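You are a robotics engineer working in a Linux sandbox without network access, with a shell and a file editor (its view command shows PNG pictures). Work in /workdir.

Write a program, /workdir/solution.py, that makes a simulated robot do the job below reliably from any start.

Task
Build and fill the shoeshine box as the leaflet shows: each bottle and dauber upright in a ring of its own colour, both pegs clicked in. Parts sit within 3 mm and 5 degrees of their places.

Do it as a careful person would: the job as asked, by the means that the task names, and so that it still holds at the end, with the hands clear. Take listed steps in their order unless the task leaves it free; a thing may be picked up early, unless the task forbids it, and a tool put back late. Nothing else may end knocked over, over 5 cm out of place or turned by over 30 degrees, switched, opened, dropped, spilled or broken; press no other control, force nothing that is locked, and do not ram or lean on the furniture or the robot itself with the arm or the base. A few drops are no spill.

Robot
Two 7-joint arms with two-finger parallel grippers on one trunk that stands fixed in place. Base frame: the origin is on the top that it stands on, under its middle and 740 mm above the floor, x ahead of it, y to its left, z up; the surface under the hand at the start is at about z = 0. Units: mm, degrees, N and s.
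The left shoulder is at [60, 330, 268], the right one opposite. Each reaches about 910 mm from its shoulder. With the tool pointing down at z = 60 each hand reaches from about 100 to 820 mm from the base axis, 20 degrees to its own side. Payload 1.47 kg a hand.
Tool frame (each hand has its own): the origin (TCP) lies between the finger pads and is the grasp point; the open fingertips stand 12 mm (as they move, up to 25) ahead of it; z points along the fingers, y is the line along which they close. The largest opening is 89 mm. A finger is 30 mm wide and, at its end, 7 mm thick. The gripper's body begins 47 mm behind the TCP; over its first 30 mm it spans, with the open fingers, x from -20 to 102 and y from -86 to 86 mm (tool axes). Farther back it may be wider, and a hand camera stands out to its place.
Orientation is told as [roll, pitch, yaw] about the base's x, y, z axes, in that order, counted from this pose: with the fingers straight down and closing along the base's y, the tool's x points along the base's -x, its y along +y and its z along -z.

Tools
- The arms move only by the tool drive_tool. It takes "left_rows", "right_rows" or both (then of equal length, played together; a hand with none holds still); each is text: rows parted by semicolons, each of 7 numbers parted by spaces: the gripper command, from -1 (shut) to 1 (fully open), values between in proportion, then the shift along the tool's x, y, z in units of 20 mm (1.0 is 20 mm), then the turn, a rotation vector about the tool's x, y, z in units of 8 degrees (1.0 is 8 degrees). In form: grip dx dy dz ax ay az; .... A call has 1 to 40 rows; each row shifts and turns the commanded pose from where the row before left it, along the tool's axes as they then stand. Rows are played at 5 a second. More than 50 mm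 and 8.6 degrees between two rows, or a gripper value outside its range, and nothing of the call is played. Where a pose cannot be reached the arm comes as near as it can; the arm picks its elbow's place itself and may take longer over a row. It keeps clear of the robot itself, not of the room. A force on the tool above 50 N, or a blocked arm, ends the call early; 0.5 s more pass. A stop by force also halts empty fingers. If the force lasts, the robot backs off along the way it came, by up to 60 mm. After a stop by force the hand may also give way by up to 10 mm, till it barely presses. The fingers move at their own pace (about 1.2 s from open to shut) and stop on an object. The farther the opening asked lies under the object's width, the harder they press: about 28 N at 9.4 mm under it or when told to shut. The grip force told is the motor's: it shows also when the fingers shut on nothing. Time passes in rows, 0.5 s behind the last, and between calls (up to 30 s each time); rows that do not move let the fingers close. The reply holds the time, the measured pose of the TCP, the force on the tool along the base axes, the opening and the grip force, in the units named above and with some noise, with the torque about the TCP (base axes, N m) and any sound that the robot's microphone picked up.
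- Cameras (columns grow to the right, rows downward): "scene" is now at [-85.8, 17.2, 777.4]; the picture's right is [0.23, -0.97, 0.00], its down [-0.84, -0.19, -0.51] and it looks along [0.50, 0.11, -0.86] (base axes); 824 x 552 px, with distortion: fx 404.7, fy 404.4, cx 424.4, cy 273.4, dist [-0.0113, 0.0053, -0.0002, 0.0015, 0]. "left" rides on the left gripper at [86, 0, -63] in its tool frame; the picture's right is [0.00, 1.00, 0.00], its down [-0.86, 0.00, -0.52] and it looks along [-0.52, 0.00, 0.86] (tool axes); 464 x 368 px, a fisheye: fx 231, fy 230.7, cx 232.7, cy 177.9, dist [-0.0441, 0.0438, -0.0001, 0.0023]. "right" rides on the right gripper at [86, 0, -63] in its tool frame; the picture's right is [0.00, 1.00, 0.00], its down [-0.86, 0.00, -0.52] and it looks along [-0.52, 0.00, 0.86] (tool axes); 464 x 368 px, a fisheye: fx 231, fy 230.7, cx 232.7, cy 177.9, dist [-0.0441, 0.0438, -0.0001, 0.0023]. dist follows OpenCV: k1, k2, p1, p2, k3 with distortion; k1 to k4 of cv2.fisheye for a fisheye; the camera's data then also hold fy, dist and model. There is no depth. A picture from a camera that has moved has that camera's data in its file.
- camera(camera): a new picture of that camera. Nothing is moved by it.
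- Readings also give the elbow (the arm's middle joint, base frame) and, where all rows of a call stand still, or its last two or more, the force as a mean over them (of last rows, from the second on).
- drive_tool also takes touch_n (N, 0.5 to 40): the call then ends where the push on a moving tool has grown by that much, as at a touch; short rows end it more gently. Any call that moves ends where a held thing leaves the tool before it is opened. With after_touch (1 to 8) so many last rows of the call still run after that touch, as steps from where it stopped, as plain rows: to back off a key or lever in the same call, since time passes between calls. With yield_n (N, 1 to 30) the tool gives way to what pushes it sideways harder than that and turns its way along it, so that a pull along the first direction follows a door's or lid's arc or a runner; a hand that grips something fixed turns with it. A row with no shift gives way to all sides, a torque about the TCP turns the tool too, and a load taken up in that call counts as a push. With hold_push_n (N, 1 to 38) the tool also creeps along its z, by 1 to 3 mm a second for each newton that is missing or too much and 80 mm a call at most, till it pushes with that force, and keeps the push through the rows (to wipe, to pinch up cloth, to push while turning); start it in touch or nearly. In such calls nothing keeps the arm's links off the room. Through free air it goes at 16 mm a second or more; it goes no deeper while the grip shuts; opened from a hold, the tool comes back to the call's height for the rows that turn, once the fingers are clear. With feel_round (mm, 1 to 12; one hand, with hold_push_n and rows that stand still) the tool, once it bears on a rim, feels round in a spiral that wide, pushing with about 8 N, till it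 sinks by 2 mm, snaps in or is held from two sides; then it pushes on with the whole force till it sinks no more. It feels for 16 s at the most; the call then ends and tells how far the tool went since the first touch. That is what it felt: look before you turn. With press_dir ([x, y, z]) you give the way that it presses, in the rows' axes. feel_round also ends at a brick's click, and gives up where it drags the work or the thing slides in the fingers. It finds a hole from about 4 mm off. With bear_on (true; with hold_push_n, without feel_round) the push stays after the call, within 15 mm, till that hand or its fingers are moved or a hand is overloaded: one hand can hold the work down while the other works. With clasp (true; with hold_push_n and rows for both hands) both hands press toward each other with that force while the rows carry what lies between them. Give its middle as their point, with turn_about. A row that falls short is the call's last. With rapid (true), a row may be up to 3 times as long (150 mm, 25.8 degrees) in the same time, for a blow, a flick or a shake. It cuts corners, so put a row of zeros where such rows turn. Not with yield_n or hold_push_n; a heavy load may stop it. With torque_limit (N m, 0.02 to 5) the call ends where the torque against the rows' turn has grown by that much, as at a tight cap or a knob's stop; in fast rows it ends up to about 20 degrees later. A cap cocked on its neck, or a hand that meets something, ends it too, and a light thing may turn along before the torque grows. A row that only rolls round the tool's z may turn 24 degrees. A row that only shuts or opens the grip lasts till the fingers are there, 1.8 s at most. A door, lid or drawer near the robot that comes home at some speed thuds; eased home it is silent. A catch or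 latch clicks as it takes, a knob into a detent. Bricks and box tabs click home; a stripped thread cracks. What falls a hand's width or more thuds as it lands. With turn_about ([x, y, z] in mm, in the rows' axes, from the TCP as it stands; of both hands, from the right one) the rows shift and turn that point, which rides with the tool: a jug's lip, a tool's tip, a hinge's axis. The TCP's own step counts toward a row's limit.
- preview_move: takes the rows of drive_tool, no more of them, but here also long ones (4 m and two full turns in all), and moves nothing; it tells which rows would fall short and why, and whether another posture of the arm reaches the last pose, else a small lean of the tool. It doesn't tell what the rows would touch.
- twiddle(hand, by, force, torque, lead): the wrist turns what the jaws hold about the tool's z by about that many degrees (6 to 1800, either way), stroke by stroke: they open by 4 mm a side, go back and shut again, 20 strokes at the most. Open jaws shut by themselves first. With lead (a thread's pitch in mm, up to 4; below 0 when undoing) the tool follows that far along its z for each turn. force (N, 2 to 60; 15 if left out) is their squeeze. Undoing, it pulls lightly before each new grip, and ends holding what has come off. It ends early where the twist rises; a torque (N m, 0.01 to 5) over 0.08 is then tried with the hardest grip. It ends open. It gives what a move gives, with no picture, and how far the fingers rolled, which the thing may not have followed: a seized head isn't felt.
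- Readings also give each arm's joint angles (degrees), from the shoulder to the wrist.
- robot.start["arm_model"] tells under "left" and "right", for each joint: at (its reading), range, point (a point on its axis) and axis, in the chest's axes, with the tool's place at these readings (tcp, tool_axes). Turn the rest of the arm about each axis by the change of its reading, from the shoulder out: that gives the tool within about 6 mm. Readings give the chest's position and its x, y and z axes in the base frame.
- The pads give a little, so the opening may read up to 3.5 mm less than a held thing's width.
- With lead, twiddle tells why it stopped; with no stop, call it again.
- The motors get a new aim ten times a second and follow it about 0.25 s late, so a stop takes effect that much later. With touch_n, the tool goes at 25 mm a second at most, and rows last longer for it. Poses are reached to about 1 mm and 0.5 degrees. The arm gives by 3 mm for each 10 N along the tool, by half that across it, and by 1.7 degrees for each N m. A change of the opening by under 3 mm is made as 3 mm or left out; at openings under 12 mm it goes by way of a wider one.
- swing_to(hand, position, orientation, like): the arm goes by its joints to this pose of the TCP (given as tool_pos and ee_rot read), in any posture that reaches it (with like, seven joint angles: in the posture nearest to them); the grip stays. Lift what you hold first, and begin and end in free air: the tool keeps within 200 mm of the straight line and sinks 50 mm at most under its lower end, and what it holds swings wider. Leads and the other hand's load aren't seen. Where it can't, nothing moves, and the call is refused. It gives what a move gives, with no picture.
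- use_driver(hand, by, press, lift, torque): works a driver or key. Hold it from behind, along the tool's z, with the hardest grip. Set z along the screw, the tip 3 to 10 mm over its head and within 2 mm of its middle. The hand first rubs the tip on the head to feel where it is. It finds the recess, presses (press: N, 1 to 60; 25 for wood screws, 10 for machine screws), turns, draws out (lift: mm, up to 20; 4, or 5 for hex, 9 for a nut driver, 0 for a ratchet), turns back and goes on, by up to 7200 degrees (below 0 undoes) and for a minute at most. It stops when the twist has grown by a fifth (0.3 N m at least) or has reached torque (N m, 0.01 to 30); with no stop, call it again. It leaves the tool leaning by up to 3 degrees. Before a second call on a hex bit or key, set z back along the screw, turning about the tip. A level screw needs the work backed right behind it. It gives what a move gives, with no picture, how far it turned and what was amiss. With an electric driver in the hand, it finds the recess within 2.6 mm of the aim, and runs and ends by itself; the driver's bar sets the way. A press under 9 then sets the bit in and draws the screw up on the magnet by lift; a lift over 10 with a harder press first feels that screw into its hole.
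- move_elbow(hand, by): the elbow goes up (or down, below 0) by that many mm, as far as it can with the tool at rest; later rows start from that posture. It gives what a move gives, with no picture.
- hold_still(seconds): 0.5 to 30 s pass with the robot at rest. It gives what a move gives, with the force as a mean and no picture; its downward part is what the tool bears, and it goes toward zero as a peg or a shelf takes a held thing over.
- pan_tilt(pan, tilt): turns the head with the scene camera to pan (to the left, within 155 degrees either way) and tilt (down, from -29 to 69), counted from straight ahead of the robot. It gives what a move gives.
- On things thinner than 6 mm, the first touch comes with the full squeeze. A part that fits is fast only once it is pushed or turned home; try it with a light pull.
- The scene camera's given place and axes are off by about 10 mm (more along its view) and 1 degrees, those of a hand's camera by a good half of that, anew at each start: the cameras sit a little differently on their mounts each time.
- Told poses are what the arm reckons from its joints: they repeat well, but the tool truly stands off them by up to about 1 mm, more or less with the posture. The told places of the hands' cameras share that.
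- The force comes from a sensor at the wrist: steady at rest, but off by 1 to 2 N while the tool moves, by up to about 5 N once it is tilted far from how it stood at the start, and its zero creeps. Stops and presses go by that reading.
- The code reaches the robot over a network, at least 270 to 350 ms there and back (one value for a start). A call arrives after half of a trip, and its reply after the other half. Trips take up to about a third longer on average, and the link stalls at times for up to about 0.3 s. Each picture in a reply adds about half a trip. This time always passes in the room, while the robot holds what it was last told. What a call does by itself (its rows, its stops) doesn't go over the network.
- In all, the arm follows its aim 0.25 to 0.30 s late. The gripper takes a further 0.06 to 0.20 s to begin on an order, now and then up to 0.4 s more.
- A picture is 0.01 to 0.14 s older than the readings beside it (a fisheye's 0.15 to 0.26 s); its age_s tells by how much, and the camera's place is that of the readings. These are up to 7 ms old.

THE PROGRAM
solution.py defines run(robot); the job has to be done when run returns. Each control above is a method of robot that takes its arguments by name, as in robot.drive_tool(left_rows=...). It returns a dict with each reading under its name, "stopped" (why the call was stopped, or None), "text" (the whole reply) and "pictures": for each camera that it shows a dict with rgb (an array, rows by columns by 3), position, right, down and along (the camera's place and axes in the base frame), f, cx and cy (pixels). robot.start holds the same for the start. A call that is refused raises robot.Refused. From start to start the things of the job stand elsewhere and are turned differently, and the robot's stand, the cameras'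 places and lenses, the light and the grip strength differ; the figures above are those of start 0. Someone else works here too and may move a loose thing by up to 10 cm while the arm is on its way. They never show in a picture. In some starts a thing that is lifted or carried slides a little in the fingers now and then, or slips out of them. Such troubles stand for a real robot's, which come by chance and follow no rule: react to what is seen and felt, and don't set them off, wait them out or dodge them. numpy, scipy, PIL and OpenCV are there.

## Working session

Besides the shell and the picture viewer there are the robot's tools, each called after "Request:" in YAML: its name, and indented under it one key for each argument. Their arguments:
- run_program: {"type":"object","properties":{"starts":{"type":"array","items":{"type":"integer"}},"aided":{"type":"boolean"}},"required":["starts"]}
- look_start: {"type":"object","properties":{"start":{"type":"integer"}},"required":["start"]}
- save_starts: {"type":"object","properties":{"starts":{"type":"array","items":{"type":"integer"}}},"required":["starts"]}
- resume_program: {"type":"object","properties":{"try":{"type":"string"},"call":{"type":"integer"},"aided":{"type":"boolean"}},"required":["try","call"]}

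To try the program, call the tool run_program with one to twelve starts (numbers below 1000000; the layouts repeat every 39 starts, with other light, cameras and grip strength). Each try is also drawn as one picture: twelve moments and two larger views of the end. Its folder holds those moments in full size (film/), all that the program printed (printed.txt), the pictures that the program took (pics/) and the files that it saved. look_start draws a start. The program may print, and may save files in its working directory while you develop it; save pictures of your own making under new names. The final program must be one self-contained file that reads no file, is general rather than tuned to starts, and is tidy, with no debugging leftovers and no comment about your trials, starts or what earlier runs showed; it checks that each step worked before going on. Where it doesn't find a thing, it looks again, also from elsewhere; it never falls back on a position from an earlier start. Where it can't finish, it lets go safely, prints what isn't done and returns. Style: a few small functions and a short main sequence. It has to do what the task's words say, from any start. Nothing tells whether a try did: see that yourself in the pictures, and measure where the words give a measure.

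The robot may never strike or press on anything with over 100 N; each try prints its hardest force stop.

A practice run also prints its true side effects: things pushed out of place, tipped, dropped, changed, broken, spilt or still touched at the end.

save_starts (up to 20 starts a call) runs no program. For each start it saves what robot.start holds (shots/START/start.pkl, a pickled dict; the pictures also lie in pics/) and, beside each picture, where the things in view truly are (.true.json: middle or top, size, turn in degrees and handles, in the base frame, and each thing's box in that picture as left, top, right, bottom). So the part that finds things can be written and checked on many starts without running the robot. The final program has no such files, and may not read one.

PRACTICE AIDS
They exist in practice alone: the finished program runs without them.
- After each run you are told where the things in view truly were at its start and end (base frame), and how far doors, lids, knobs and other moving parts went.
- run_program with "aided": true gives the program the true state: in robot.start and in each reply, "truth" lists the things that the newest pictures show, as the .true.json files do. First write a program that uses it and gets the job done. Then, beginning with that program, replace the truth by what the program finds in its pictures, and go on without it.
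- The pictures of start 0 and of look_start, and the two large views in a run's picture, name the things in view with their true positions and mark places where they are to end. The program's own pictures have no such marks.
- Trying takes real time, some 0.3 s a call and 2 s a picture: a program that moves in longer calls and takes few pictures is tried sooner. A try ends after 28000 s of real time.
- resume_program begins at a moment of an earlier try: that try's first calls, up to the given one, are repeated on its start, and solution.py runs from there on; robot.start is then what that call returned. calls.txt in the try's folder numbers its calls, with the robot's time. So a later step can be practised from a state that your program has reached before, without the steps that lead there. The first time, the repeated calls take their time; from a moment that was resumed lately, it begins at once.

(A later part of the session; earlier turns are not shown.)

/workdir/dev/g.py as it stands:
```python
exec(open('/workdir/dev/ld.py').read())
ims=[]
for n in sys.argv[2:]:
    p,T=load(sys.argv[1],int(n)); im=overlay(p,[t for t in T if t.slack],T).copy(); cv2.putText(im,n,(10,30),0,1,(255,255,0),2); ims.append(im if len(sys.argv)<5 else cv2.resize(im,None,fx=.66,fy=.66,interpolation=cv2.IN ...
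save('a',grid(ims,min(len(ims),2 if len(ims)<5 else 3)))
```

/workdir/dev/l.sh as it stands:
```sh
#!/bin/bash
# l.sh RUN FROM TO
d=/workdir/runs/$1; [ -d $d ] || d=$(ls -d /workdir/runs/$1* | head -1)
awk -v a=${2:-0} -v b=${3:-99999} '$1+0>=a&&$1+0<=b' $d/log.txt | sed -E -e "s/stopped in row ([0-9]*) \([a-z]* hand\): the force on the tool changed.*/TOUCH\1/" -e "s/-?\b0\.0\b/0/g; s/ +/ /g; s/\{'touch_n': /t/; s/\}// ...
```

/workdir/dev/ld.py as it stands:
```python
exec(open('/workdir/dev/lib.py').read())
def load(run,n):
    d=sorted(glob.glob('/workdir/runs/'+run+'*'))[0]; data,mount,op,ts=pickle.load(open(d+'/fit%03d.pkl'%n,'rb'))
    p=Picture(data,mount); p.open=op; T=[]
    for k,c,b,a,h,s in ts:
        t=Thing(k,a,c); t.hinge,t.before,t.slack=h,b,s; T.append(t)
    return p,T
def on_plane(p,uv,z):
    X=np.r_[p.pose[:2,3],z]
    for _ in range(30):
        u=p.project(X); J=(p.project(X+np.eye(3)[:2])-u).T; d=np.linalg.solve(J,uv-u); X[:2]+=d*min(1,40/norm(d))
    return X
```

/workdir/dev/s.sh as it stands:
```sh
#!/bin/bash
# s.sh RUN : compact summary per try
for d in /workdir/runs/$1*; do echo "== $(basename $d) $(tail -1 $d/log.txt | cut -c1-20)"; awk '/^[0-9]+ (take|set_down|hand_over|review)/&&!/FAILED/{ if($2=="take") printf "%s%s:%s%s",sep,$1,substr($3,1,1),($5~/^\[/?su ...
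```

Request:
run_program:
  starts: [60,71,39,50,41,66,73,54,59,61]
  aided: true

```text
start 60: the program ran to its end; ended at 1036 s after 560 calls; force stops 0; side effects: none; picture: runs/033_start60/film.png
truly, at the start (base frame, mm): shoeshine frame middle [263.0, -34.0, 75.0], turned -79.0 degrees; side board middle [190.0, -340.0, 31.0], turned -90.0 degrees; side board middle [240.0, -340.0, 31.0], turned -90.0 degrees; cream bottle middle [181.0, 195.0, 44.0], turned 177.0 degrees; cream dauber middle [185.0, 251.0, 43.0], turned 117.0 degrees; cream bottle middle [288.0, 214.0, 44.0], turned -24.0 degrees; cream dauber middle [118.0, 225.0, 43.0], turned 143.0 degrees; cream bottle middle [211.0, 484.0, 44.0], turned 159.0 degrees; cream dauber middle [107.0, -147.0, 43.0], turned 39.0 degrees; cream bottle middle [89.0, 39.0, 44.0], turned -111.0 degrees; cream dauber middle [271.0, 154.0, 43.0], turned 25.0 degrees; hole plate middle [463.0, 333.0, 16.0], turned -96.0 degrees; top bar middle [316.0, -394.0, 19.0], turned -83.0 degrees; footrest middle [431.0, -279.0, 14.0], turned -93.0 degrees; lock peg middle [525.0, -387.0, 21.0], turned 110.0 degrees; lock peg middle [612.0, -321.0, 21.0], turned -162.0 degrees
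truly, at the end (base frame, mm): shoeshine frame middle [263.0, -35.0, 75.0], turned -78.0 degrees; side board middle [330.0, -20.0, 38.0], turned -78.0 degrees; side board middle [197.0, -48.0, 38.0], turned -78.0 degrees; cream bottle middle [272.0, 55.0, 57.0], turned 99.0 degrees; cream dauber middle [212.0, 42.0, 56.0], turned 84.0 degrees; cream bottle middle [285.0, -3.0, 57.0], turned 101.0 degrees; cream dauber middle [225.0, -15.0, 56.0], turned 37.0 degrees; cream bottle middle [296.0, -58.0, 57.0], turned 67.0 degrees; cream dauber middle [235.0, -70.0, 56.0], turned 31.0 degrees; cream bottle middle [308.0, -114.0, 57.0], turned -39.0 degrees; cream dauber middle [248.0, -128.0, 56.0], turned 7.0 degrees; hole plate middle [264.0, -35.0, 54.0], turned -78.0 degrees; top bar middle [263.0, -35.0, 146.0], turned 102.0 degrees; footrest middle [262.0, -36.0, 164.0], turned -78.0 degrees; lock peg middle [236.0, 96.0, 143.0], turned 180.0 degrees; lock peg middle [291.0, -166.0, 143.0], turned -126.0 degrees
bottle: stopped in row 5 (left hand): the held thing left the tool; the commanded pose is now the measured one
bar: the fingers missed it
the box is built and filled

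start 71: the program ran to its end; ended at 1050 s after 575 calls; force stops 0; side effects: none; picture: runs/033_start71/film.png
truly, at the start (base frame, mm): shoeshine frame middle [345.0, -209.0, 75.0], turned -91.0 degrees; side board middle [240.0, -540.0, 31.0], turned -90.0 degrees; side board middle [290.0, -540.0, 31.0], turned -90.0 degrees; cream bottle middle [241.0, -15.0, 44.0], turned 39.0 degrees; cream dauber middle [305.0, 9.0, 43.0], turned 56.0 degrees; cream bottle middle [156.0, -238.0, 44.0], turned -57.0 degrees; cream dauber middle [573.0, 36.0, 43.0], turned 78.0 degrees; cream bottle middle [80.0, 179.0, 44.0], turned 70.0 degrees; cream dauber middle [242.0, 193.0, 43.0], turned 89.0 degrees; cream bottle middle [164.0, 58.0, 44.0], turned 142.0 degrees; cream dauber middle [510.0, -123.0, 43.0], turned -43.0 degrees; hole plate middle [437.0, 85.0, 16.0], turned -89.0 degrees; top bar middle [378.0, -558.0, 19.0], turned -105.0 degrees; footrest middle [574.0, -565.0, 14.0], turned 161.0 degrees; lock peg middle [475.0, -421.0, 21.0], turned 40.0 degrees; lock peg middle [509.0, -686.0, 26.0], turned 156.0 degrees
truly, at the end (base frame, mm): shoeshine frame middle [341.0, -213.0, 75.0], turned -89.0 degrees; side board middle [273.0, -213.0, 38.0], turned 91.0 degrees; side board middle [409.0, -212.0, 38.0], turned 91.0 degrees; cream bottle middle [368.0, -125.0, 57.0], turned 25.0 degrees; cream dauber middle [306.0, -124.0, 56.0], turned -18.0 degrees; cream bottle middle [367.0, -182.0, 57.0], turned -101.0 degrees; cream dauber middle [307.0, -184.0, 56.0], turned 64.0 degrees; cream bottle middle [368.0, -240.0, 57.0], turned 11.0 degrees; cream dauber middle [306.0, -242.0, 56.0], turned 135.0 degrees; cream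 bottle middle [371.0, -299.0, 57.0], turned 157.0 degrees; cream dauber middle [308.0, -300.0, 56.0], turned 18.0 degrees; hole plate middle [342.0, -212.0, 54.0], turned -89.0 degrees; top bar middle [341.0, -213.0, 146.0], turned 91.0 degrees; footrest middle [340.0, -214.0, 164.0], turned -89.0 degrees; lock peg middle [344.0, -347.0, 143.0], turned 57.0 degrees; lock peg middle [339.0, -79.0, 149.0], turned -121.0 degrees
plate: the fingers missed it
dauber: out of reach
dauber: out of reach
peg: it is not where it was
the box is built and filled

start 39: the program ran to its end; ended at 694 s after 387 calls; force stops 0; side effects: none; picture: runs/033_start39/film.png
truly, at the start (base frame, mm): shoeshine frame middle [387.0, 82.0, 75.0], turned -164.0 degrees; side board middle [240.0, -240.0, 31.0], turned -90.0 degrees; side board middle [290.0, -240.0, 31.0], turned -90.0 degrees; cream bottle middle [145.0, 219.0, 44.0], turned -123.0 degrees; cream dauber middle [81.0, 419.0, 43.0], turned -116.0 degrees; cream bottle middle [262.0, 592.0, 44.0], turned -174.0 degrees; cream dauber middle [210.0, 396.0, 43.0], turned -168.0 degrees; cream bottle middle [260.0, 484.0, 44.0], turned -58.0 degrees; cream dauber middle [319.0, 260.0, 43.0], turned 26.0 degrees; cream bottle middle [233.0, 239.0, 44.0], turned 123.0 degrees; cream dauber middle [143.0, 45.0, 43.0], turned 85.0 degrees; hole plate middle [469.0, 362.0, 16.0], turned -93.0 degrees; top bar middle [344.0, -236.0, 19.0], turned -94.0 degrees; footrest middle [463.0, -163.0, 14.0], turned -80.0 degrees; lock peg middle [692.0, -164.0, 21.0], turned 108.0 degrees; lock peg middle [606.0, -193.0, 21.0], turned 79.0 degrees
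truly, at the end (base frame, mm): shoeshine frame middle [387.0, 81.0, 75.0], turned -164.0 degrees; side board middle [368.0, 147.0, 38.0], turned 16.0 degrees; side board middle [405.0, 16.0, 38.0], turned -164.0 degrees; cream bottle middle [479.0, 81.0, 57.0], turned 133.0 degrees; cream dauber middle [461.0, 139.0, 56.0], turned -70.0 degrees; cream bottle middle [424.0, 64.0, 57.0], turned 82.0 degrees; cream dauber middle [406.0, 124.0, 56.0], turned -32.0 degrees; cream bottle middle [368.0, 47.0, 57.0], turned -176.0 degrees; cream dauber middle [350.0, 108.0, 56.0], turned -17.0 degrees; cream bottle middle [311.0, 31.0, 57.0], turned 169.0 degrees; cream dauber middle [294.0, 91.0, 56.0], turned 177.0 degrees; hole plate middle [387.0, 82.0, 54.0], turned -164.0 degrees; top bar middle [387.0, 81.0, 146.0], turned -164.0 degrees; footrest middle [386.0, 82.0, 164.0], turned -164.0 degrees; lock peg middle [516.0, 118.0, 143.0], turned 44.0 degrees; lock peg middle [258.0, 44.0, 143.0], turned 121.0 degrees
the box is built and filled

start 50: the program ran to its end; ended at 819 s after 455 calls; force stops 0; side effects: none; picture: runs/033_start50/film.png
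truly, at the start (base frame, mm): shoeshine frame middle [326.0, 29.0, 75.0], turned -3.0 degrees; side board middle [190.0, -290.0, 31.0], turned -90.0 degrees; side board middle [240.0, -290.0, 31.0], turned -90.0 degrees; cream bottle middle [243.0, 547.0, 44.0], turned -119.0 degrees; cream dauber middle [85.0, 423.0, 43.0], turned 131.0 degrees; cream bottle middle [314.0, 178.0, 44.0], turned 22.0 degrees; cream dauber middle [401.0, 440.0, 43.0], turned 155.0 degrees; cream bottle middle [249.0, 356.0, 44.0], turned 92.0 degrees; cream dauber middle [102.0, 119.0, 43.0], turned 6.0 degrees; cream bottle middle [67.0, 215.0, 44.0], turned -95.0 degrees; cream dauber middle [148.0, 445.0, 43.0], turned -134.0 degrees; hole plate middle [498.0, 336.0, 16.0], turned -179.0 degrees; top bar middle [314.0, -246.0, 19.0], turned -95.0 degrees; footrest middle [496.0, -265.0, 14.0], turned -166.0 degrees; lock peg middle [394.0, -477.0, 21.0], turned 74.0 degrees; lock peg middle [540.0, -412.0, 21.0], turned 95.0 degrees
truly, at the end (base frame, mm): shoeshine frame middle [326.0, 30.0, 75.0], turned -3.0 degrees; side board middle [330.0, 97.0, 38.0], turned -3.0 degrees; side board middle [322.0, -39.0, 38.0], turned -3.0 degrees; cream bottle middle [411.0, -2.0, 57.0], turned 28.0 degrees; cream dauber middle [415.0, 61.0, 56.0], turned 158.0 degrees; cream bottle middle [354.0, 2.0, 57.0], turned 1.0 degrees; cream dauber middle [356.0, 63.0, 56.0], turned 86.0 degrees; cream bottle middle [296.0, 4.0, 57.0], turned -14.0 degrees; cream dauber middle [298.0, 66.0, 56.0], turned 3.0 degrees; cream bottle middle [238.0, 9.0, 57.0], turned -24.0 degrees; cream dauber middle [242.0, 71.0, 56.0], turned -18.0 degrees; hole plate middle [326.0, 30.0, 54.0], turned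 177.0 degrees; top bar middle [326.0, 30.0, 146.0], turned 177.0 degrees; footrest middle [326.0, 31.0, 164.0], turned 177.0 degrees; lock peg middle [459.0, 22.0, 143.0], turned 144.0 degrees; lock peg middle [192.0, 37.0, 143.0], turned 180.0 degrees
dauber: stopped (left hand): the held thing left the tool; the commanded pose is now the measured one
the box is built and filled

start 41: the program ran to its end; ended at 734 s after 405 calls; force stops 0; side effects: none; picture: runs/033_start41/film.png
truly, at the start (base frame, mm): shoeshine frame middle [222.0, 41.0, 75.0], turned 6.0 degrees; side board middle [240.0, -340.0, 31.0], turned -90.0 degrees; side board middle [290.0, -340.0, 31.0], turned -90.0 degrees; cream bottle middle [262.0, 345.0, 44.0], turned -8.0 degrees; cream dauber middle [327.0, 400.0, 43.0], turned 104.0 degrees; cream bottle middle [262.0, 412.0, 44.0], turned -159.0 degrees; cream dauber middle [420.0, 168.0, 43.0], turned 95.0 degrees; cream bottle middle [354.0, 200.0, 44.0], turned -97.0 degrees; cream dauber middle [139.0, 413.0, 43.0], turned 142.0 degrees; cream bottle middle [197.0, 362.0, 44.0], turned -108.0 degrees; cream dauber middle [127.0, 185.0, 43.0], turned -20.0 degrees; hole plate middle [535.0, 308.0, 16.0], turned 26.0 degrees; top bar middle [375.0, -368.0, 19.0], turned -88.0 degrees; footrest middle [460.0, -260.0, 14.0], turned -92.0 degrees; lock peg middle [543.0, -493.0, 21.0], turned -32.0 degrees; lock peg middle [485.0, -539.0, 21.0], turned 35.0 degrees
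truly, at the end (base frame, mm): shoeshine frame middle [222.0, 40.0, 75.0], turned 6.0 degrees; side board middle [215.0, 108.0, 38.0], turned -174.0 degrees; side board middle [228.0, -27.0, 38.0], turned 6.0 degrees; cream bottle middle [311.0, 22.0, 57.0], turned 178.0 degrees; cream dauber middle [306.0, 85.0, 56.0], turned -85.0 degrees; cream bottle middle [254.0, 16.0, 57.0], turned 132.0 degrees; cream dauber middle [247.0, 78.0, 56.0], turned 70.0 degrees; cream bottle middle [194.0, 10.0, 57.0], turned -152.0 degrees; cream dauber middle [189.0, 74.0, 56.0], turned 42.0 degrees; cream bottle middle [139.0, 6.0, 57.0], turned -132.0 degrees; cream dauber middle [132.0, 67.0, 56.0], turned 165.0 degrees; hole plate middle [222.0, 41.0, 54.0], turned -174.0 degrees; top bar middle [222.0, 41.0, 146.0], turned 6.0 degrees; footrest middle [222.0, 42.0, 164.0], turned -175.0 degrees; lock peg middle [88.0, 27.0, 143.0], turned 65.0 degrees; lock peg middle [355.0, 54.0, 143.0], turned 111.0 degrees
the box is built and filled

start 66: the program ran to its end; ended at 625 s after 263 calls; force stops 0; side effects: none; picture: runs/033_start66/film.png
truly, at the start (base frame, mm): shoeshine frame middle [163.0, -14.0, 75.0], turned -91.0 degrees; side board middle [240.0, -340.0, 31.0], turned -90.0 degrees; side board middle [290.0, -340.0, 31.0], turned -90.0 degrees; cream bottle middle [386.0, 160.0, 44.0], turned -147.0 degrees; cream dauber middle [158.0, 222.0, 43.0], turned 106.0 degrees; cream bottle middle [474.0, -5.0, 44.0], turned 173.0 degrees; cream dauber middle [213.0, 308.0, 43.0], turned -34.0 degrees; cream bottle middle [353.0, 363.0, 44.0], turned -54.0 degrees; cream dauber middle [292.0, 0.0, 43.0], turned -143.0 degrees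; cream bottle middle [392.0, 1.0, 44.0], turned -155.0 degrees; cream dauber middle [402.0, 77.0, 43.0], turned -130.0 degrees; hole plate middle [479.0, 377.0, 16.0], turned -86.0 degrees; top bar middle [494.0, -377.0, 19.0], turned 167.0 degrees; footrest middle [442.0, -171.0, 14.0], turned -86.0 degrees; lock peg middle [544.0, -502.0, 21.0], turned -146.0 degrees; lock peg middle [484.0, -525.0, 21.0], turned -64.0 degrees
truly, at the end (base frame, mm): shoeshine frame middle [163.0, -14.0, 75.0], turned -91.0 degrees; side board middle [205.0, -334.0, 14.0], turned -90.0 degrees; side board middle [231.0, -15.0, 38.0], turned 89.0 degrees; cream bottle middle [386.0, 160.0, 44.0], turned -147.0 degrees; cream dauber middle [158.0, 222.0, 43.0], turned 106.0 degrees; cream bottle middle [474.0, -5.0, 44.0], turned 173.0 degrees; cream dauber middle [213.0, 308.0, 43.0], turned -34.0 degrees; cream bottle middle [353.0, 363.0, 44.0], turned -54.0 degrees; cream dauber middle [292.0, 0.0, 43.0], turned -143.0 degrees; cream bottle middle [392.0, 1.0, 44.0], turned -155.0 degrees; cream dauber middle [402.0, 77.0, 43.0], turned -130.0 degrees; hole plate middle [479.0, 377.0, 16.0], turned -86.0 degrees; top bar middle [494.0, -377.0, 19.0], turned 167.0 degrees; footrest middle [442.0, -171.0, 14.0], turned -86.0 degrees; lock peg middle [544.0, -502.0, 21.0], turned -146.0 degrees; lock peg middle [484.0, -525.0, 21.0], turned -64.0 degrees
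board: stopped in row 5 (right hand): the held thing left the tool; the commanded pose is now the measured one
board: no grip reaches it
board: no grip reaches it
board: no grip reaches it
not done: plate, rest, bar, board, black bottle, brown bottle, red bottle, blue bottle, black dauber, brown dauber, red dauber, blue dauber, peg, peg

start 73: the program ran to its end; ended at 1010 s after 527 calls; force stops 0; side effects: none; picture: runs/033_start73/film.png
truly, at the start (base frame, mm): shoeshine frame middle [183.0, -118.0, 75.0], turned 79.0 degrees; side board middle [240.0, -440.0, 31.0], turned -90.0 degrees; side board middle [290.0, -440.0, 31.0], turned -90.0 degrees; cream bottle middle [57.0, 182.0, 44.0], turned 81.0 degrees; cream dauber middle [209.0, 173.0, 43.0], turned 20.0 degrees; cream bottle middle [270.0, 98.0, 44.0], turned -10.0 degrees; cream dauber middle [333.0, 143.0, 43.0], turned -19.0 degrees; cream bottle middle [420.0, 303.0, 44.0], turned -34.0 degrees; cream dauber middle [235.0, 364.0, 43.0], turned -172.0 degrees; cream bottle middle [345.0, 248.0, 44.0], turned 19.0 degrees; cream dauber middle [391.0, -51.0, 43.0], turned 156.0 degrees; hole plate middle [562.0, 244.0, 16.0], turned -68.0 degrees; top bar middle [335.0, -406.0, 19.0], turned -90.0 degrees; footrest middle [440.0, -209.0, 14.0], turned -88.0 degrees; lock peg middle [173.0, -441.0, 21.0], turned -102.0 degrees; lock peg middle [467.0, -427.0, 21.0], turned 174.0 degrees
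truly, at the end (base frame, mm): shoeshine frame middle [183.0, -118.0, 75.0], turned 79.0 degrees; side board middle [116.0, -106.0, 38.0], turned 79.0 degrees; side board middle [249.0, -131.0, 38.0], turned 79.0 degrees; cream bottle middle [139.0, -199.0, 57.0], turned -52.0 degrees; cream bottle middle [150.0, -143.0, 57.0], turned -6.0 degrees; cream dauber middle [211.0, -154.0, 56.0], turned 29.0 degrees; cream bottle middle [161.0, -86.0, 57.0], turned -105.0 degrees; cream dauber middle [222.0, -97.0, 56.0], turned -123.0 degrees; cream bottle middle [171.0, -29.0, 57.0], turned -67.0 degrees; cream dauber middle [233.0, -39.0, 56.0], turned 117.0 degrees; hole plate middle [182.0, -118.0, 54.0], turned 80.0 degrees; top bar middle [183.0, -119.0, 146.0], turned 79.0 degrees; footrest middle [185.0, -119.0, 164.0], turned 80.0 degrees; lock peg middle [158.0, -250.0, 143.0], turned -19.0 degrees; lock peg middle [207.0, 13.0, 143.0], turned -106.0 degrees
bottle: stopped in row 5 (left hand): the held thing left the tool; the commanded pose is now the measured one
bottle: out of reach
the box is built and filled

start 54: the program ran to its end; ended at 987 s after 469 calls; force stops 0; side effects: none; picture: runs/033_start54/film.png
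truly, at the start (base frame, mm): shoeshine frame middle [328.0, -215.0, 75.0], turned -89.0 degrees; side board middle [240.0, -540.0, 31.0], turned -90.0 degrees; side board middle [290.0, -540.0, 31.0], turned -90.0 degrees; cream bottle middle [290.0, 142.0, 44.0], turned 17.0 degrees; cream dauber middle [488.0, -99.0, 43.0], turned 14.0 degrees; cream bottle middle [80.0, 86.0, 44.0], turned 53.0 degrees; cream dauber middle [63.0, 184.0, 43.0], turned -79.0 degrees; cream bottle middle [412.0, 221.0, 44.0], turned -6.0 degrees; cream dauber middle [166.0, -226.0, 43.0], turned 33.0 degrees; cream bottle middle [264.0, 21.0, 44.0], turned 130.0 degrees; cream dauber middle [164.0, -128.0, 43.0], turned -60.0 degrees; hole plate middle [485.0, 121.0, 16.0], turned 176.0 degrees; top bar middle [352.0, -561.0, 19.0], turned -90.0 degrees; footrest middle [638.0, -590.0, 14.0], turned -52.0 degrees; lock peg middle [485.0, -543.0, 21.0], turned 79.0 degrees; lock peg middle [491.0, -609.0, 21.0], turned -91.0 degrees
truly, at the end (base frame, mm): shoeshine frame middle [327.0, -215.0, 75.0], turned -89.0 degrees; side board middle [260.0, -216.0, 38.0], turned 91.0 degrees; side board middle [395.0, -213.0, 38.0], turned 91.0 degrees; cream bottle middle [291.0, 147.0, 44.0], turned 19.0 degrees; cream dauber middle [488.0, -99.0, 43.0], turned 14.0 degrees; cream bottle middle [354.0, -186.0, 57.0], turned 39.0 degrees; cream dauber middle [63.0, 184.0, 43.0], turned -79.0 degrees; cream bottle middle [355.0, -244.0, 57.0], turned -59.0 degrees; cream dauber middle [166.0, -226.0, 43.0], turned 33.0 degrees; cream bottle middle [357.0, -302.0, 57.0], turned 146.0 degrees; cream dauber middle [164.0, -128.0, 43.0], turned -60.0 degrees; hole plate middle [327.0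, -215.0, 54.0], turned -89.0 degrees; top bar middle [352.0, -561.0, 19.0], turned -90.0 degrees; footrest middle [638.0, -590.0, 14.0], turned -52.0 degrees; lock peg middle [485.0, -543.0, 21.0], turned 79.0 degrees; lock peg middle [491.0, -609.0, 21.0], turned -91.0 degrees
bottle: stopped in row 5 (left hand): the held thing left the tool; the commanded pose is now the measured one
bottle: stopped in row 5 (left hand): the held thing left the tool; the commanded pose is now the measured one
bottle: stopped in row 5 (left hand): the held thing left the tool; the commanded pose is now the measured one
bottle: out of reach
bottle: it is not where it was
not done: rest, bar, black bottle, black dauber, brown dauber, red dauber, blue dauber, peg, peg

start 59: the program ran to its end; ended at 1285 s after 719 calls; force stops 0; side effects: none; picture: runs/033_start59/film.png
truly, at the start (base frame, mm): shoeshine frame middle [395.0, -194.0, 75.0], turned 180.0 degrees; side board middle [240.0, -440.0, 31.0], turned -90.0 degrees; side board middle [290.0, -440.0, 31.0], turned -90.0 degrees; cream bottle middle [382.0, 366.0, 44.0], turned -26.0 degrees; cream dauber middle [191.0, -115.0, 43.0], turned 43.0 degrees; cream bottle middle [245.0, 78.0, 44.0], turned -126.0 degrees; cream dauber middle [228.0, -20.0, 43.0], turned 103.0 degrees; cream bottle middle [361.0, 226.0, 44.0], turned -44.0 degrees; cream dauber middle [90.0, 138.0, 43.0], turned 78.0 degrees; cream bottle middle [118.0, -74.0, 44.0], turned 48.0 degrees; cream dauber middle [257.0, -67.0, 43.0], turned -7.0 degrees; hole plate middle [453.0, 47.0, 16.0], turned -77.0 degrees; top bar middle [347.0, -487.0, 19.0], turned -91.0 degrees; footrest middle [454.0, -400.0, 14.0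], turned -90.0 degrees; lock peg middle [452.0, -652.0, 21.0], turned 140.0 degrees; lock peg middle [526.0, -320.0, 21.0], turned -37.0 degrees
truly, at the end (base frame, mm): shoeshine frame middle [396.0, -194.0, 75.0], turned 179.0 degrees; side board middle [396.0, -127.0, 38.0], turned -1.0 degrees; side board middle [395.0, -262.0, 38.0], turned -1.0 degrees; cream bottle middle [309.0, -166.0, 57.0], turned -27.0 degrees; cream dauber middle [308.0, -228.0, 56.0], turned -18.0 degrees; cream bottle middle [367.0, -167.0, 57.0], turned -127.0 degrees; cream dauber middle [365.0, -230.0, 56.0], turned 117.0 degrees; cream bottle middle [426.0, -168.0, 57.0], turned 1.0 degrees; cream dauber middle [425.0, -229.0, 56.0], turned 78.0 degrees; cream bottle middle [483.0, -169.0, 57.0], turned 137.0 degrees; cream dauber middle [482.0, -230.0, 56.0], turned -83.0 degrees; hole plate middle [396.0, -194.0, 54.0], turned -1.0 degrees; top bar middle [396.0, -194.0, 146.0], turned -1.0 degrees; footrest middle [397.0, -195.0, 164.0], turned -1.0 degrees; lock peg middle [262.0, -192.0, 143.0], turned -143.0 degrees; lock peg middle [530.0, -196.0, 143.0], turned 38.0 degrees
dauber: stopped (left hand): the held thing left the tool; the commanded pose is now the measured one
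dauber: stopped in row 4 (left hand): the held thing left the tool; the commanded pose is now the measured one
dauber: it does not go in
the box is built and filled

start 61: the program ran to its end; ended at 779 s after 421 calls; force stops 0; side effects: none; picture: runs/033_start61/film.png
truly, at the start (base frame, mm): shoeshine frame middle [385.0, -215.0, 75.0], turned -46.0 degrees; side board middle [240.0, -540.0, 31.0], turned -90.0 degrees; side board middle [290.0, -540.0, 31.0], turned -90.0 degrees; cream bottle middle [297.0, 45.0, 44.0], turned -14.0 degrees; cream dauber middle [367.0, 145.0, 43.0], turned -47.0 degrees; cream bottle middle [114.0, -12.0, 44.0], turned 47.0 degrees; cream dauber middle [47.0, 218.0, 43.0], turned 29.0 degrees; cream bottle middle [105.0, 147.0, 44.0], turned -130.0 degrees; cream dauber middle [180.0, -118.0, 43.0], turned 178.0 degrees; cream bottle middle [171.0, 90.0, 44.0], turned 119.0 degrees; cream dauber middle [103.0, -182.0, 43.0], turned 59.0 degrees; hole plate middle [519.0, 126.0, 16.0], turned -89.0 degrees; top bar middle [594.0, -692.0, 19.0], turned -123.0 degrees; footrest middle [431.0, -499.0, 14.0], turned 89.0 degrees; lock peg middle [321.0, -509.0, 21.0], turned -136.0 degrees; lock peg middle [364.0, -684.0, 21.0], turned 168.0 degrees
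truly, at the end (base frame, mm): shoeshine frame middle [387.0, -214.0, 75.0], turned -46.0 degrees; side board middle [337.0, -261.0, 38.0], turned -46.0 degrees; side board middle [436.0, -166.0, 38.0], turned -46.0 degrees; cream bottle middle [344.0, -133.0, 57.0], turned -15.0 degrees; cream dauber middle [300.0, -176.0, 56.0], turned -77.0 degrees; cream bottle middle [385.0, -174.0, 57.0], turned 31.0 degrees; cream dauber middle [340.0, -217.0, 56.0], turned -167.0 degrees; cream bottle middle [427.0, -215.0, 57.0], turned 19.0 degrees; cream dauber middle [382.0, -259.0, 56.0], turned 178.0 degrees; cream bottle middle [467.0, -257.0, 57.0], turned 178.0 degrees; cream dauber middle [422.0, -301.0, 56.0], turned 103.0 degrees; hole plate middle [386.0, -214.0, 54.0], turned -46.0 degrees; top bar middle [387.0, -213.0, 146.0], turned -46.0 degrees; footrest middle [386.0, -214.0, 164.0], turned -46.0 degrees; lock peg middle [480.0, -310.0, 143.0], turned -107.0 degrees; lock peg middle [293.0, -118.0, 143.0], turned -103.0 degrees
the box is built and filled
```

```bash
cd /workdir; dev/s.sh 033 | sed -E 's/stopped.*the held thing left.*/SLIP/' | grep -v "heard': 'thud" | cut -c1-220; grep -H NEWPLACE runs/033*/log.txt | cut -c10-150
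```

```text
== 033_start39 END 387 real 1133 {'
36:rboa 64:rboa 96:lpla 118:lred-b 138:lbro-b 158:lblu-b 178:lbla-b 198:lbro-d 219:lred-d 238:lblu-d 259:lbla-d 284:rbar 307:rpeg 335:rpeg 362:rres
== 033_start41 END 405 real 1145 {'
36:rboa 65:rboa 99:lpla 123:lbro-b 145:lred-b 166:lbla-b 187:lblu-b 208:lbla-d 228:lbro-d 247:lblu-d
   258 swing_to REFUSED it found no way there; nothing moved
   259 swing_to REFUSED it found no way there; nothing moved
   260 swing_to REFUSED it found no way there; nothing moved
 273:lred-d 300:rbar 324:rpeg 351:rpeg 379:rres
== 033_start50 END 455 real 1230 {'
36:rboa 63:rboa 96:lpla 118:lbro-b 137:lbla-b 156:lred-b 177:lblu-b 199:lred-d 221:lbro-d 240:lblu-d
      250 l {'hand': 'left', 'position': [266.42484683723785, 84.75912923948738, 305.4412478744018], 'orientation': [4.699050932161314e-05, -15.100000573830487, 166.14152756
   250 put FAILED SLIP
 250:REVIEW
   282 search12 blue dauber q0.77 [240.7 560.7 12.2]  err[-1.3 -1.3 0.2] tilt91/90 16s
   303 search3 blue dauber q0.53 [240.9 561.1 13.3]  err[-1.1 -0.9 1.3] tilt90/90 4s
 303:lblu-d 325:lbla-d 350:rbar 372:rpeg 398:rpeg 426:rres
== 033_start54 END 469 real 1333 {'
37:rboa 63:rboa 94:lpla 118:lbro-b 141:lbla-b
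      150 l {} [287.7 141.4 280.6] F [0.1 0.0 -0.5] M [0.0, 0.03, 0.0] w 0.0  SLIP
   150 put FAILED SLIP
 151:REVIEW
   183 search12 black bottle q0.71 [291.1 145.9 43.1]  err[0.1 0.9 -0.9] tilt1/0 12s
   201 search3 black bottle q0.45 [290.6 145.9 45.4]  err[-0.4 0.9 1.4] tilt1/0 4s
 201:lbla-b
   210 put FAILED SLIP
 210:REVIEW
   242 search12 black bottle q0.68 [291.3 148.0 43.5]  err[0.3 1.0 -0.5] tilt1/0 15s
   260 search3 black bottle q0.43 [290.7 148.3 45.1]  err[-0.3 1.3 1.1] tilt1/0 5s
   260 search12 black bottle q0.62 [-0.2 -301.7 58.8]  err[-354.2 -115.7 1.8] tilt55/0 14s
   284 swing_to REFUSED it found no way there; nothing moved
   284 search2 black bottle q0.64 [17.7 -322.3 56.2]  err[-336.3 -136.3 -0.8] tilt118/0 4s
 284:rblu-b 309:lred-b
      318 l {} [402.2 222.4 259.5] F [-0.1 -0.3 -0.9] M [0.02, -0.05, 0.01] w 0.0  SLIP
   318 put FAILED SLIP
 319:REVIEW
   351 search12 black bottle q0.54 [-112.8 -401.2 77.2]  err[-469.8 -99.2 20.2] tilt146/0 9s
   374 search3 black bottle q0.33 [-187.1 -320.1 86.7]  err[-544.1 -18.1 29.7] tilt90/0 3s
   374 search12 black bottle q0.73 [-100.0 -414.6 102.3]  err[-457.0 -112.6 45.3] tilt13/0 9s
   398 search3 black bottle q0.28 [-180.3 -338.5 20.2]  err[-537.3 -36.5 -36.8] tilt92/0 4s
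   398 search12 black bottle q0.42 [-342.6 -87.7 53.3]  err[-633.6 -234.7 9.3] tilt172/0 11s
   402 swing_to REFUSED it found no way there; nothing moved
   404 swing_to REFUSED it found no way there; nothing moved
   406 swing_to REFUSED it found no way there; nothing moved
   406 search12 black bottle q0.48 [-322.1 -86.3 63.6]  err[-613.1 -233.3 19.6] tilt137/0 7s
   406 search12 red bottle q0.74 [407.2 225.4 43.6]  err[0.2 1.4 -0.4] tilt1/0 13s
   428 search3 red bottle q0.46 [406.4 224.9 45.3]  err[-0.6 0.9 1.3] tilt0/0 4s
 428:lred-b 454:rbla-b
   457 swing_to REFUSED it found no way there; nothing moved
   457 take FAILED out of reach
 457:rbla-b
   463 take FAILED it is not where it was
== 033_start59 END 719 real 1798 {'
37:rboa 66:rboa 94:rpla 120:lbro-b 141:lbla-b 167:rblu-b 194:lred-b 219:rbla-d 241:rbro-d 266:lred-d
      278 l {'hand': 'left', 'position': [330.4785493413416, 8.202612459482339, 305.4500089554319], 'orientation': [-0.10004514023610733, 14.999934435305219, 125.90899313755
   278 put FAILED SLIP
 278:REVIEW
   310 search12 red dauber q0.80 [389.7 15.5 11.8]  err[-0.3 0.5 -0.2] tilt90/90 17s
   329 search3 red dauber q0.64 [390.2 15.2 12.4]  err[0.2 0.2 0.4] tilt90/90 5s
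 334:rblu-d 358:lred-d
   371 put FAILED SLIP
 371:REVIEW
   404 search12 red dauber q0.77 [282.6 -48.1 11.8]  err[-0.4 0.9 -0.2] tilt91/90 12s
   423 search3 red dauber q0.73 [282.2 -48.1 13.4]  err[-0.8 0.9 1.4] tilt90/90 4s
 423:rred-d!!!!
   532 put FAILED it does not go in
 533:SET_DOWN 542:REVIEW
   575 search12 red dauber q0.85 [261.2 -0.7 43.3]  err[-0.8 0.3 0.3] tilt1/0 11s
   597 search3 red dauber q0.85 [260.5 -0.7 43.9]  err[-1.5 0.3 0.9] tilt0/0 3s
 597:rred-d 620:rbar 642:rpeg 668:rpeg 695:rres
== 033_start60 END 560 real 1450 {'
36:rboa 64:rboa 72:SET_DOWN 87:lboa 115:lpla 138:lred-b 160:lbro-b
   169 put FAILED SLIP
 169:REVIEW
   202 search12 brown bottle q0.83 [311.5 250.6 17.8]  err[0.5 -0.4 -0.2] tilt90/90 15s
   221 search3 brown bottle q0.81 [311.9 250.7 18.4]  err[0.9 -0.3 0.4] tilt91/90 7s
 227:rblu-b 253:lbla-b 274:lbro-b 297:rred-d 324:lbro-d 347:lbla-d 369:lblu-d 395:rbar
   404 take FAILED the fingers missed it
 405:REVIEW
   437 search12 bar q0.77 [293.0 -338.8 19.0]  err[-1.0 0.2 0.0] -0.3 11s
   456 search3 bar q0.76 [292.9 -339.1 19.6]  err[-1.1 -0.1 0.6] -0.3 4s
 456:rbar 481:rpeg 509:rpeg 536:rres
== 033_start61 END 421 real 1147 {'
38:rboa 65:rboa 91:rpla 117:lbla-b 138:lbro-b 165:rblu-b 191:lred-b 218:rred-d 244:lbla-d 270:rblu-d 296:lbro-d 324:rbar 347:rpeg 373:rpeg 398:rres
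== 033_start66 END 263 real 918 {'s
36:rboa
      45 r {} [241.2 -342.1 221.1] F [-0.5 0.0 -0.5] M [0.03, -0.05, -0.03] w 0.0  SLIP
   45 put FAILED SLIP
 46:REVIEW
   79 search12 board q0.88 [205.4 -332.7 14.9]  err[0.4 1.3 0.9] tilt64/116 20s
   99 search3 board q0.89 [205.0 -332.3 14.9]  err[-0.0 1.7 0.9] tilt63/116 6s
   99 search12 board q0.85 [290.2 -338.7 29.4]  err[0.2 1.3 -1.6] 0.1 22s
   119 search3 board q0.86 [289.9 -339.1 31.7]  err[-0.1 0.9 0.7] -0.0 6s
 119:rboa 150:REVIEW
   183 search12 board q0.74 [231.4 6.3 37.1]  err[0.4 21.3 -0.9] 0.1 15s
   183 search12 board q0.40 [230.3 -37.0 35.8]  err[-0.7 -22.0 -2.2] 0.1 13s
   183 search12 board q0.78 [206.6 -333.0 14.8]  err[1.6 1.0 0.8] tilt65/116 16s
   203 search3 board q0.85 [204.9 -332.4 15.0]  err[-0.1 1.6 1.0] tilt63/116 7s
 204:REVIEW
   237 search12 board q0.84 [205.5 -333.0 15.3]  err[0.5 1.0 1.3] tilt64/116 18s
   257 search3 board q0.87 [205.0 -332.5 15.0]  err[-0.0 1.5 1.0] tilt63/116 6s
== 033_start71 END 575 real 1444 {'
37:rboa 64:rboa 95:lpla
   104 take FAILED the fingers missed it
 105:REVIEW
   137 search12 plate q0.90 [436.9 174.1 16.6]  err[-0.1 0.1 0.6] 0.6 23s
   155 search3 plate q0.71 [436.2 173.4 17.2]  err[-0.8 -0.6 1.2] 0.4 6s
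   155 search12 peg q0.81 [509.2 -686.4 24.7]  err[0.2 -0.4 -1.3] tilt6/5 6s
   180 search3 peg q0.82 [509.1 -686.1 27.1]  err[0.1 -0.1 1.1] tilt6/5 3s
 186:lpla 209:lbla-b 236:rblu-b 258:rbro-b 282:lred-b 305:lbla-d 331:rblu-d 352:rred-d
   356 take FAILED out of reach
 356:rred-d
   360 take FAILED out of reach
 360:rred-d 386:lbro-d 413:rbar 436:rpeg 461:rpeg
   466 take FAILED it is not where it was
 467:REVIEW
   500 search12 peg q0.83 [509.5 -685.9 24.5]  err[0.5 0.1 -1.5] tilt5/5 8s
   520 search3 peg q0.81 [509.0 -686.2 27.5]  err[-0.0 -0.2 1.5] tilt6/5 3s
 520:rpeg 551:rres
== 033_start73 END 527 real 1409 {'
36:rboa 65:rboa 98:lpla 122:lblu-b 143:lred-b 169:rbro-b 197:lbla-b
      207 l {} [69.6 176.5 259.4] F [0.5 0.3 0.3] M [-0.05, 0.04, 0.03] w 0.0  SLIP
   207 put FAILED SLIP
 208:REVIEW
   241 search12 black bottle q0.78 [61.9 185.3 42.9]  err[-1.1 0.3 -1.1] tilt1/0 15s
   264 search3 black bottle q0.50 [62.2 185.1 45.7]  err[-0.8 0.1 1.7] tilt2/0 5s
 264:lbla-b
   291 put FAILED out of reach
 291:SET_DOWN 304:rbla-b 331:lred-d 353:lbro-d 374:lblu-d 401:rbla-d 423:rbar 446:rpeg 473:rpeg 500:rres
start50/log.txt:250 NEWPLACE cream dauber [241.0, 562.0, 13.0] [-4.0, 31.0] -143.0 tools [263.8 535.4 306.4] [288.7 -710.1 359.9]
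start59/log.txt:278 NEWPLACE cream dauber [390.0, 15.0, 12.0] [-1.0, 25.0] -79.0 tools [245.2 107.3 305.2] [290.9 -709.1 360.4]
start59/log.txt:371 NEWPLACE cream dauber [285.0, -63.0, 12.0] [-2.0, 26.0] 95.0 tools [329.9 7.8 305.6] [288.4 -710.7 360.0]
start59/log.txt:540 NEWPLACE cream dauber [262.0, -1.0, 43.0] [0.0, 86.0] 36.0 tools [290.4 709.9 360.0] [245.3 -16.6 104.6]
start60/log.txt:80 NEWPLACE side board [411.0, 31.0, 25.0] [0.0, 50.0] -90.0 tools [289.3 709.8 360.1] [409.9 -32.4 81.5]
start60/log.txt:169 NEWPLACE cream bottle [311.0, 251.0, 18.0] [-4.0, 40.0] -34.0 tools [288.5 213.4 88.2] [290.5 -710.5 359.7]
start60/log.txt:402 NEWPLACE top bar [295.0, -339.0, 19.0] [0.0, 38.0] -84.0 tools [290.0 710.1 360.5] [313.5 -392.9 125.6]
start66/log.txt:45 NEWPLACE side board [207.0, -334.0, 14.0] [-1.0, 29.0] -90.0 tools [290.1 710.0 360.4] [240.6 -341.4 57.4]
start71/log.txt:102 NEWPLACE hole plate [437.0, 174.0, 16.0] [0.0, 32.0] -89.0 tools [431.4 86.3 125.1] [290.2 -710.2 360.0]
start73/log.txt:298 NEWPLACE cream bottle [440.0, 121.0, 44.0] [0.0, 88.0] 19.0 tools [429.6 127.8 117.8] [290.9 -710.0 360.8]
```

```bash
cd /workdir; W=150 dev/l.sh 033_start71 461 467;  W=150 dev/l.sh 033_start71 520 551; W=150 dev/l.sh 033_start71 100 104; W=150 dev/l.sh 033_start60 400 404; python3 dev/g.py 033_start71 466 526 538 102
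```

```text
461 take right peg [510.4 -687.6 66.7] twist-10 lean-24 w18
 466 fit1 peg [0 0 0 0 0 0] q0.00 err[0.1 -0.1 1.1] tilt6/5
466 take FAILED it is not where it was
467 review
520 search3 peg q0.81 [509.0 -686.2 27.5] err[0 -0.2 1.5] tilt6/5 3s
520 take right peg [511.6 -688.6 64.4] twist-5 lean-9 w18
 527 fit1 peg [0 -0.1 0 0 0 0] q0.72 err[0 -0.2 1.6] tilt6/5
 528 r t5 [512.2 -690.2 63.8] F [0.2 0.6 -0.2] M [-0.1, 0.05, -0.02] w 33.7 
 528 lower 0.1
 529 fingers 0 -> 18.0 
529 put right peg
 535 fit1 peg [-0.2 0.2 -0.5 -0.3 1.8 0] q0.81 err[0.4 -0.3 1.3] tilt2/3
 535 fit1 bar [0.1 0.6 0 0 0 0] q0.82 err[-0.1 0.6 0.7] -0.1
 537 fit1 peg [-0.1 0 0.1 0 0.5 0] q0.77 err[1.0 0.1 1.7] tilt1/2
 537 fit2 bar [0.6 -0.2 -0.3 0 0 0] q0.77 err[-0.3 0 0.4] -0.1
 538 r t5 [350.2 -75.7 212.2] F [-0.5 0.8 -0.5] M [-0.13, -0.03, -0.04] w 18.0 
 539 r t4 [351.0 -75.9 197.7] F [-0.1 1.1 -0.1] M [-0.1, -0.01, -0.03] w 18.0 TOUCH8
 539 lower 19.1
 540 {'stopped': 'stopped in row 1 (right hand): it sank and bears again, or is held from two sides; the commanded pose is now the measured one', 't':
 540 r {'hold_push_n': 9, 'feel_round': 3 [351.7 -75.1 189.8] F [-1.1 0.7 0.9] M [-0.1, -0.03, -0.04] w 18.0 stopped in row 1 (right hand): it sank an
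 541 r t6 [351.9 -74.8 189.7] F [-0.4 0.8 0.2] M [-0.08, 0, -0.02] w 18.0 TOUCH3
 541 lower 11.1
 542 fit1 peg [0 -0.1 0.4 0 -0.8 0] q0.65 err[1.3 0.6 0.4] tilt0/3
 542 fit1 bar [-0.5 0 0 0 0 0] q0.84 err[-0.3 0.5 0.4] -0.1
542 insert True [-1.4 -0.2 9.4 -0.3 -0.3 0.1]
 543 fingers 25.8 -> 25.6 
 545 fingers 0 -> 0 
 547 r t32 [359.5 -67.6 200.8] F [0 0.5 2.1] M [-0.16, 0.03, -0.03] w 0 TOUCH12
 547 lower 39.9
 548 r t40 [362.8 -64.5 198.1] F [0.1 0.5 0] M [-0.09, 0.04, -0.02] w 0 TOUCH14
 548 lower 37.2
 549 r t40 [361.7 -64.8 177.9] F [2.9 4.8 21.8] M [-0.24, 0.11, -0.03] w 0 
 549 lower 17.0
551 take right rest [591.2 -576.4 24.0] twist5 lean-0 w57
 101 fit1 plate [-1.5 -2.9 1.0 0 0 0.1] q1.00 err[-0.6 -1.3 1.0] -0.4
102 NEWPLACE hole plate [437.0, 174.0, 16.0] [0, 32.0] -89.0 tools [431.4 86.3 125.1] [290.2 -710.2 360.0]
 102 l t5 [430.7 84.3 34.1] F [0 -0.2 0.2] M [0.02, -0.01, 0.01] w 31.7 
 102 lower 1.1
 103 fingers 0 -> 0 
 104 fingers 31.6 -> 32.0 
104 take FAILED the fingers missed it
 401 fit1 bar [0.2 0.4 -1.1 0 0 0] q0.96 err[-0.7 0.6 -1.1] -0.3
402 NEWPLACE top bar [295.0, -339.0, 19.0] [0, 38.0] -84.0 tools [290.0 710.1 360.5] [313.5 -392.9 125.6]
 402 r t5 [316.7 -392.1 47.8] F [-0.3 0 0.7] M [-0.05, -0.04, 0.01] w 29.4 TOUCH16
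 402 lower 1.9
 403 fingers 0 -> 0 
 404 fingers 29.6 -> 30.1 
404 take FAILED the fingers missed itTraceback (most recent call last):
  File "/workdir/dev/g.py", line 4, in <module>
    p,T=load(sys.argv[1],int(n)); im=overlay(p,[t for t in T if t.slack],T).copy(); cv2.putText(im,n,(10,30),0,1,(255,255,0),2); ims.append(im if len(sys.argv)<5 else cv2.resize(im,None,fx=.66,fy=.66,interpolation=cv2.INTER_AREA))
        ~~~~^^^^^^^^^^^^^^^^^^^^
  File "<string>", line 3, in load
FileNotFoundError: [Errno 2] No such file or directory: '/workdir/runs/033_start71/fit526.pkl'
```

```bash
cd /workdir; grep -c "snap" runs/033*/log.txt | tr '\n' ' '; echo; grep -h -A1 "touch_n': 32" runs/033*/log.txt | grep lower | awk '{printf "%s ",$3}'; echo; W=140 dev/l.sh 033_start59 423 465 | grep -v "t5 \[.*TOUCH" ; grep -E "^[0-9]+ insert|fit1 red dauber" runs/033_start59/log.txt | awk '$1>465&&$1<540' | cut -c1-110 | head -20
```

```text
runs/033_start39/log.txt:2 runs/033_start41/log.txt:2 runs/033_start50/log.txt:2 runs/033_start54/log.txt:0 runs/033_start59/log.txt:2 runs/033_start60/log.txt:2 runs/033_start61/log.txt:2 runs/033_start66/log.txt:0 runs/033_start71/log.txt:1 runs/033_start73/log.txt:2 
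29.2 29.7 29.2 30.0 29.0 30.4 29.5 29.9 30.5 30.3 29.5 29.2 30.1 39.9 29.6 30.0 
423 search3 red dauber q0.73 [282.2 -48.1 13.4] err[-0.8 0.9 1.4] tilt90/90 4s
423 take right red dauber [247.6 -51.3 32.8] twist129 lean45 w17
 429 fit1 red dauber [0.7 0.8 0.1 0 0 -0.3] q0.76 err[-0.2 1.7 1.4] tilt90/90
 430 r t5 [249.4 -52.1 32.9] F [0 0.6 -0.3] M [-0.02, -0.02, -0.08] w 32.8 
 430 lower 1.5
 431 fingers 0 -> 17.5 
431 put right red dauber
 437 fit1 red dauber [-0.4 0.8 0.1 0.1 1.2 0.1] q0.16 err[-1.1 -0.3 3.3] tilt1/2
 437 fit1 red dauber [0.3 -1.2 2.2 0 -1.4 -0.3] q0.18 err[-3.2 2.9 2.3] tilt7/2
 437 fit1 red dauber [0.6 1.4 0.9 -0.6 4.1 0.2] q0.63 err[-0.3 -1.6 1.5] tilt4/2
 437 fit1 red dauber [-0.2 3.9 -2.6 -2.9 0.2 0.7] q0.33 err[3.4 4.7 9.4] tilt17/2
 437 fit1 red dauber [0.5 -1.1 -2.1 -0.3 3.6 -0.2] q0.23 err[-3.0 -4.6 3.4] tilt12/2
 437 fit1 red dauber [1.0 1.4 6.4 0 2.6 0.3] q0.27 err[-0.3 12.6 4.9] tilt27/2
 437 fit1 red dauber [-0.3 -0.7 5.6 -0.2 -0.3 -0.1] q0.35 err[-2.8 -13.5 -4.1] tilt24/2
 437 fit1 red dauber [-0.7 -0.6 -1.3 0.1 0.9 -0.1] q0.30 err[-2.6 -0.8 -3.4] tilt1/2
 437 fit1 red dauber [0.3 1.1 1.8 0 -0.7 0.2] q0.23 err[-0.7 3.0 -5.1] tilt7/2
 437 fit1 red dauber [-0.6 0.8 1.6 -0.6 0.5 0.1] q0.50 err[-1.0 -4.4 -7.5] tilt7/2
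 437 fit1 red dauber [0.6 1.5 5.3 0.1 -0.3 0.2] q0.20 err[-0.4 7.6 -6.1] tilt16/2
 437 fit1 red dauber [0.4 1.0 1.2 -0.1 2.3 0.2] q0.54 err[-1.0 -6.2 -7.9] tilt14/2
 437 fit1 red dauber [0.8 2.8 5.9 -1.3 0.9 0.5] q0.33 err[1.6 11.6 -3.3] tilt25/2
 437 fit1 red dauber [-0.6 -0.3 5.5 -0.4 -1.5 -0.1] q0.38 err[-2.3 -14.3 -11.9] tilt25/2
 437 fit1 plate [-1.6 0.1 0.6 0 0 0.1] q0.93 err[-1.8 1.7 0.6] 0.2
 439 fit1 red dauber [-0.4 0.6 1.8 -0.3 -0.7 0.1] q0.66 err[1.2 -2.6 -0.2] tilt1/5
 439 fit2 plate [0.7 -0.8 -0.2 0 0 0] q0.91 err[-1.1 1.0 0.4] 0.1
 440 r t5 [422.9 -252.3 129.8] F [-0.4 0.3 -0.2] M [0.03, -0.11, -0.03] w 17.5 
 441 r t4 [423.0 -252.3 123.2] F [-0.5 0.2 0.6] M [0.01, -0.12, -0.04] w 17.5 TOUCH4
 441 lower 33.8
456 insert None [1.4 2.7 31.3 0.2 -0.2 -0.3]
 462 fit1 red dauber [-0.3 0.6 -0.5 0.1 0.4 0.1] q0.65 err[2.0 -1.9 -0.5] tilt0/6
 462 fit1 plate [-0.8 0.9 0.3 0 0 -0.1] q0.86 err[-1.9 0.9 0.7] 0.1
 464 fit1 red dauber [-0.2 0.1 0.3 0.1 -0.5 0] q0.70 err[1.8 -1.8 -0.8] tilt1/5
 464 fit2 plate [0.3 -0.7 0 0 0 0] q0.90 err[-1.6 0.1 0.7] 0
 465 r t5 [421.5 -251.8 129.3] F [-0.2 0.4 -0.1] M [-0.01, -0.1, -0.02] w 17.5 
481 insert None [1.5 2.4 31.7 -0.3 -0.3 -0.3]
   487 fit1 red dauber [0.1 -0.0 -1.2 0.4 -1.4 0.0] q0.54 err[1.4 -1.7 0.1] tilt2/3
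   487 fit1 red dauber [0.6 -0.9 -0.3 -0.5 0.2 -0.2] q0.39 err[0.9 3.1 1.1] tilt8/3
   487 fit1 red dauber [-0.3 -2.2 0.8 0.1 -1.9 -0.4] q0.42 err[-0.8 -6.1 -3.0] tilt10/3
   487 fit1 red dauber [0.9 -0.7 2.2 -0.4 3.7 -0.2] q0.53 err[1.2 8.6 2.1] tilt19/3
   487 fit1 red dauber [-0.5 -2.2 3.5 0.7 1.2 -0.3] q0.38 err[-1.1 -9.5 -5.8] tilt15/3
   487 fit1 red dauber [0.0 -1.5 -0.6 0.4 1.1 -0.3] q0.43 err[0.1 8.9 6.3] tilt25/3
   487 fit1 red dauber [-0.7 -1.3 5.8 0.4 -1.3 -0.1] q0.29 err[-0.2 -16.2 -7.6] tilt26/3
   487 fit1 red dauber [-0.0 -0.1 -0.0 1.6 -0.4 -0.0] q0.53 err[0.6 -1.3 -9.0] tilt2/3
   487 fit1 red dauber [0.6 -0.5 0.8 -0.2 -0.9 -0.1] q0.20 err[1.1 2.8 -8.2] tilt7/3
   487 fit1 red dauber [-0.2 -2.1 -1.1 0.3 -2.5 -0.3] q0.47 err[-0.9 -6.1 -9.1] tilt11/3
   487 fit1 red dauber [3.8 -0.6 1.0 0.7 1.0 -0.4] q0.27 err[0.6 10.1 -4.8] tilt17/3
   487 fit1 red dauber [0.3 -2.2 -2.4 0.3 0.4 -0.4] q0.25 err[-1.0 -7.6 -8.4] tilt16/3
   487 fit1 red dauber [0.3 -0.5 3.3 -0.2 2.4 -0.1] q0.25 err[1.3 11.1 -4.7] tilt26/3
   487 fit1 red dauber [-0.7 -1.4 6.6 -0.0 -0.3 -0.2] q0.38 err[-0.2 -16.1 -16.4] tilt25/3
   489 fit1 red dauber [-0.9 -1.6 0.7 -0.5 0.1 -0.2] q0.61 err[0.2 -2.9 -0.9] tilt1/5
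506 insert None [1.4 0.8 30.6 -0.2 0.3 0.4]
   512 fit1 red dauber [-0.2 -0.2 -0.1 -0.5 -0.7 -0.0] q0.48 err[-0.1 -2.9 1.2] tilt1/4
   512 fit1 red dauber [-0.3 -0.7 -1.2 -0.1 -0.2 -0.1] q0.39 err[-0.7 0.5 3.9] tilt8/4
   512 fit1 red dauber [0.0 -1.5 -0.5 0.2 0.8 -0.2] q0.42 err[-1.7 -5.5 0.8] tilt7/4
```

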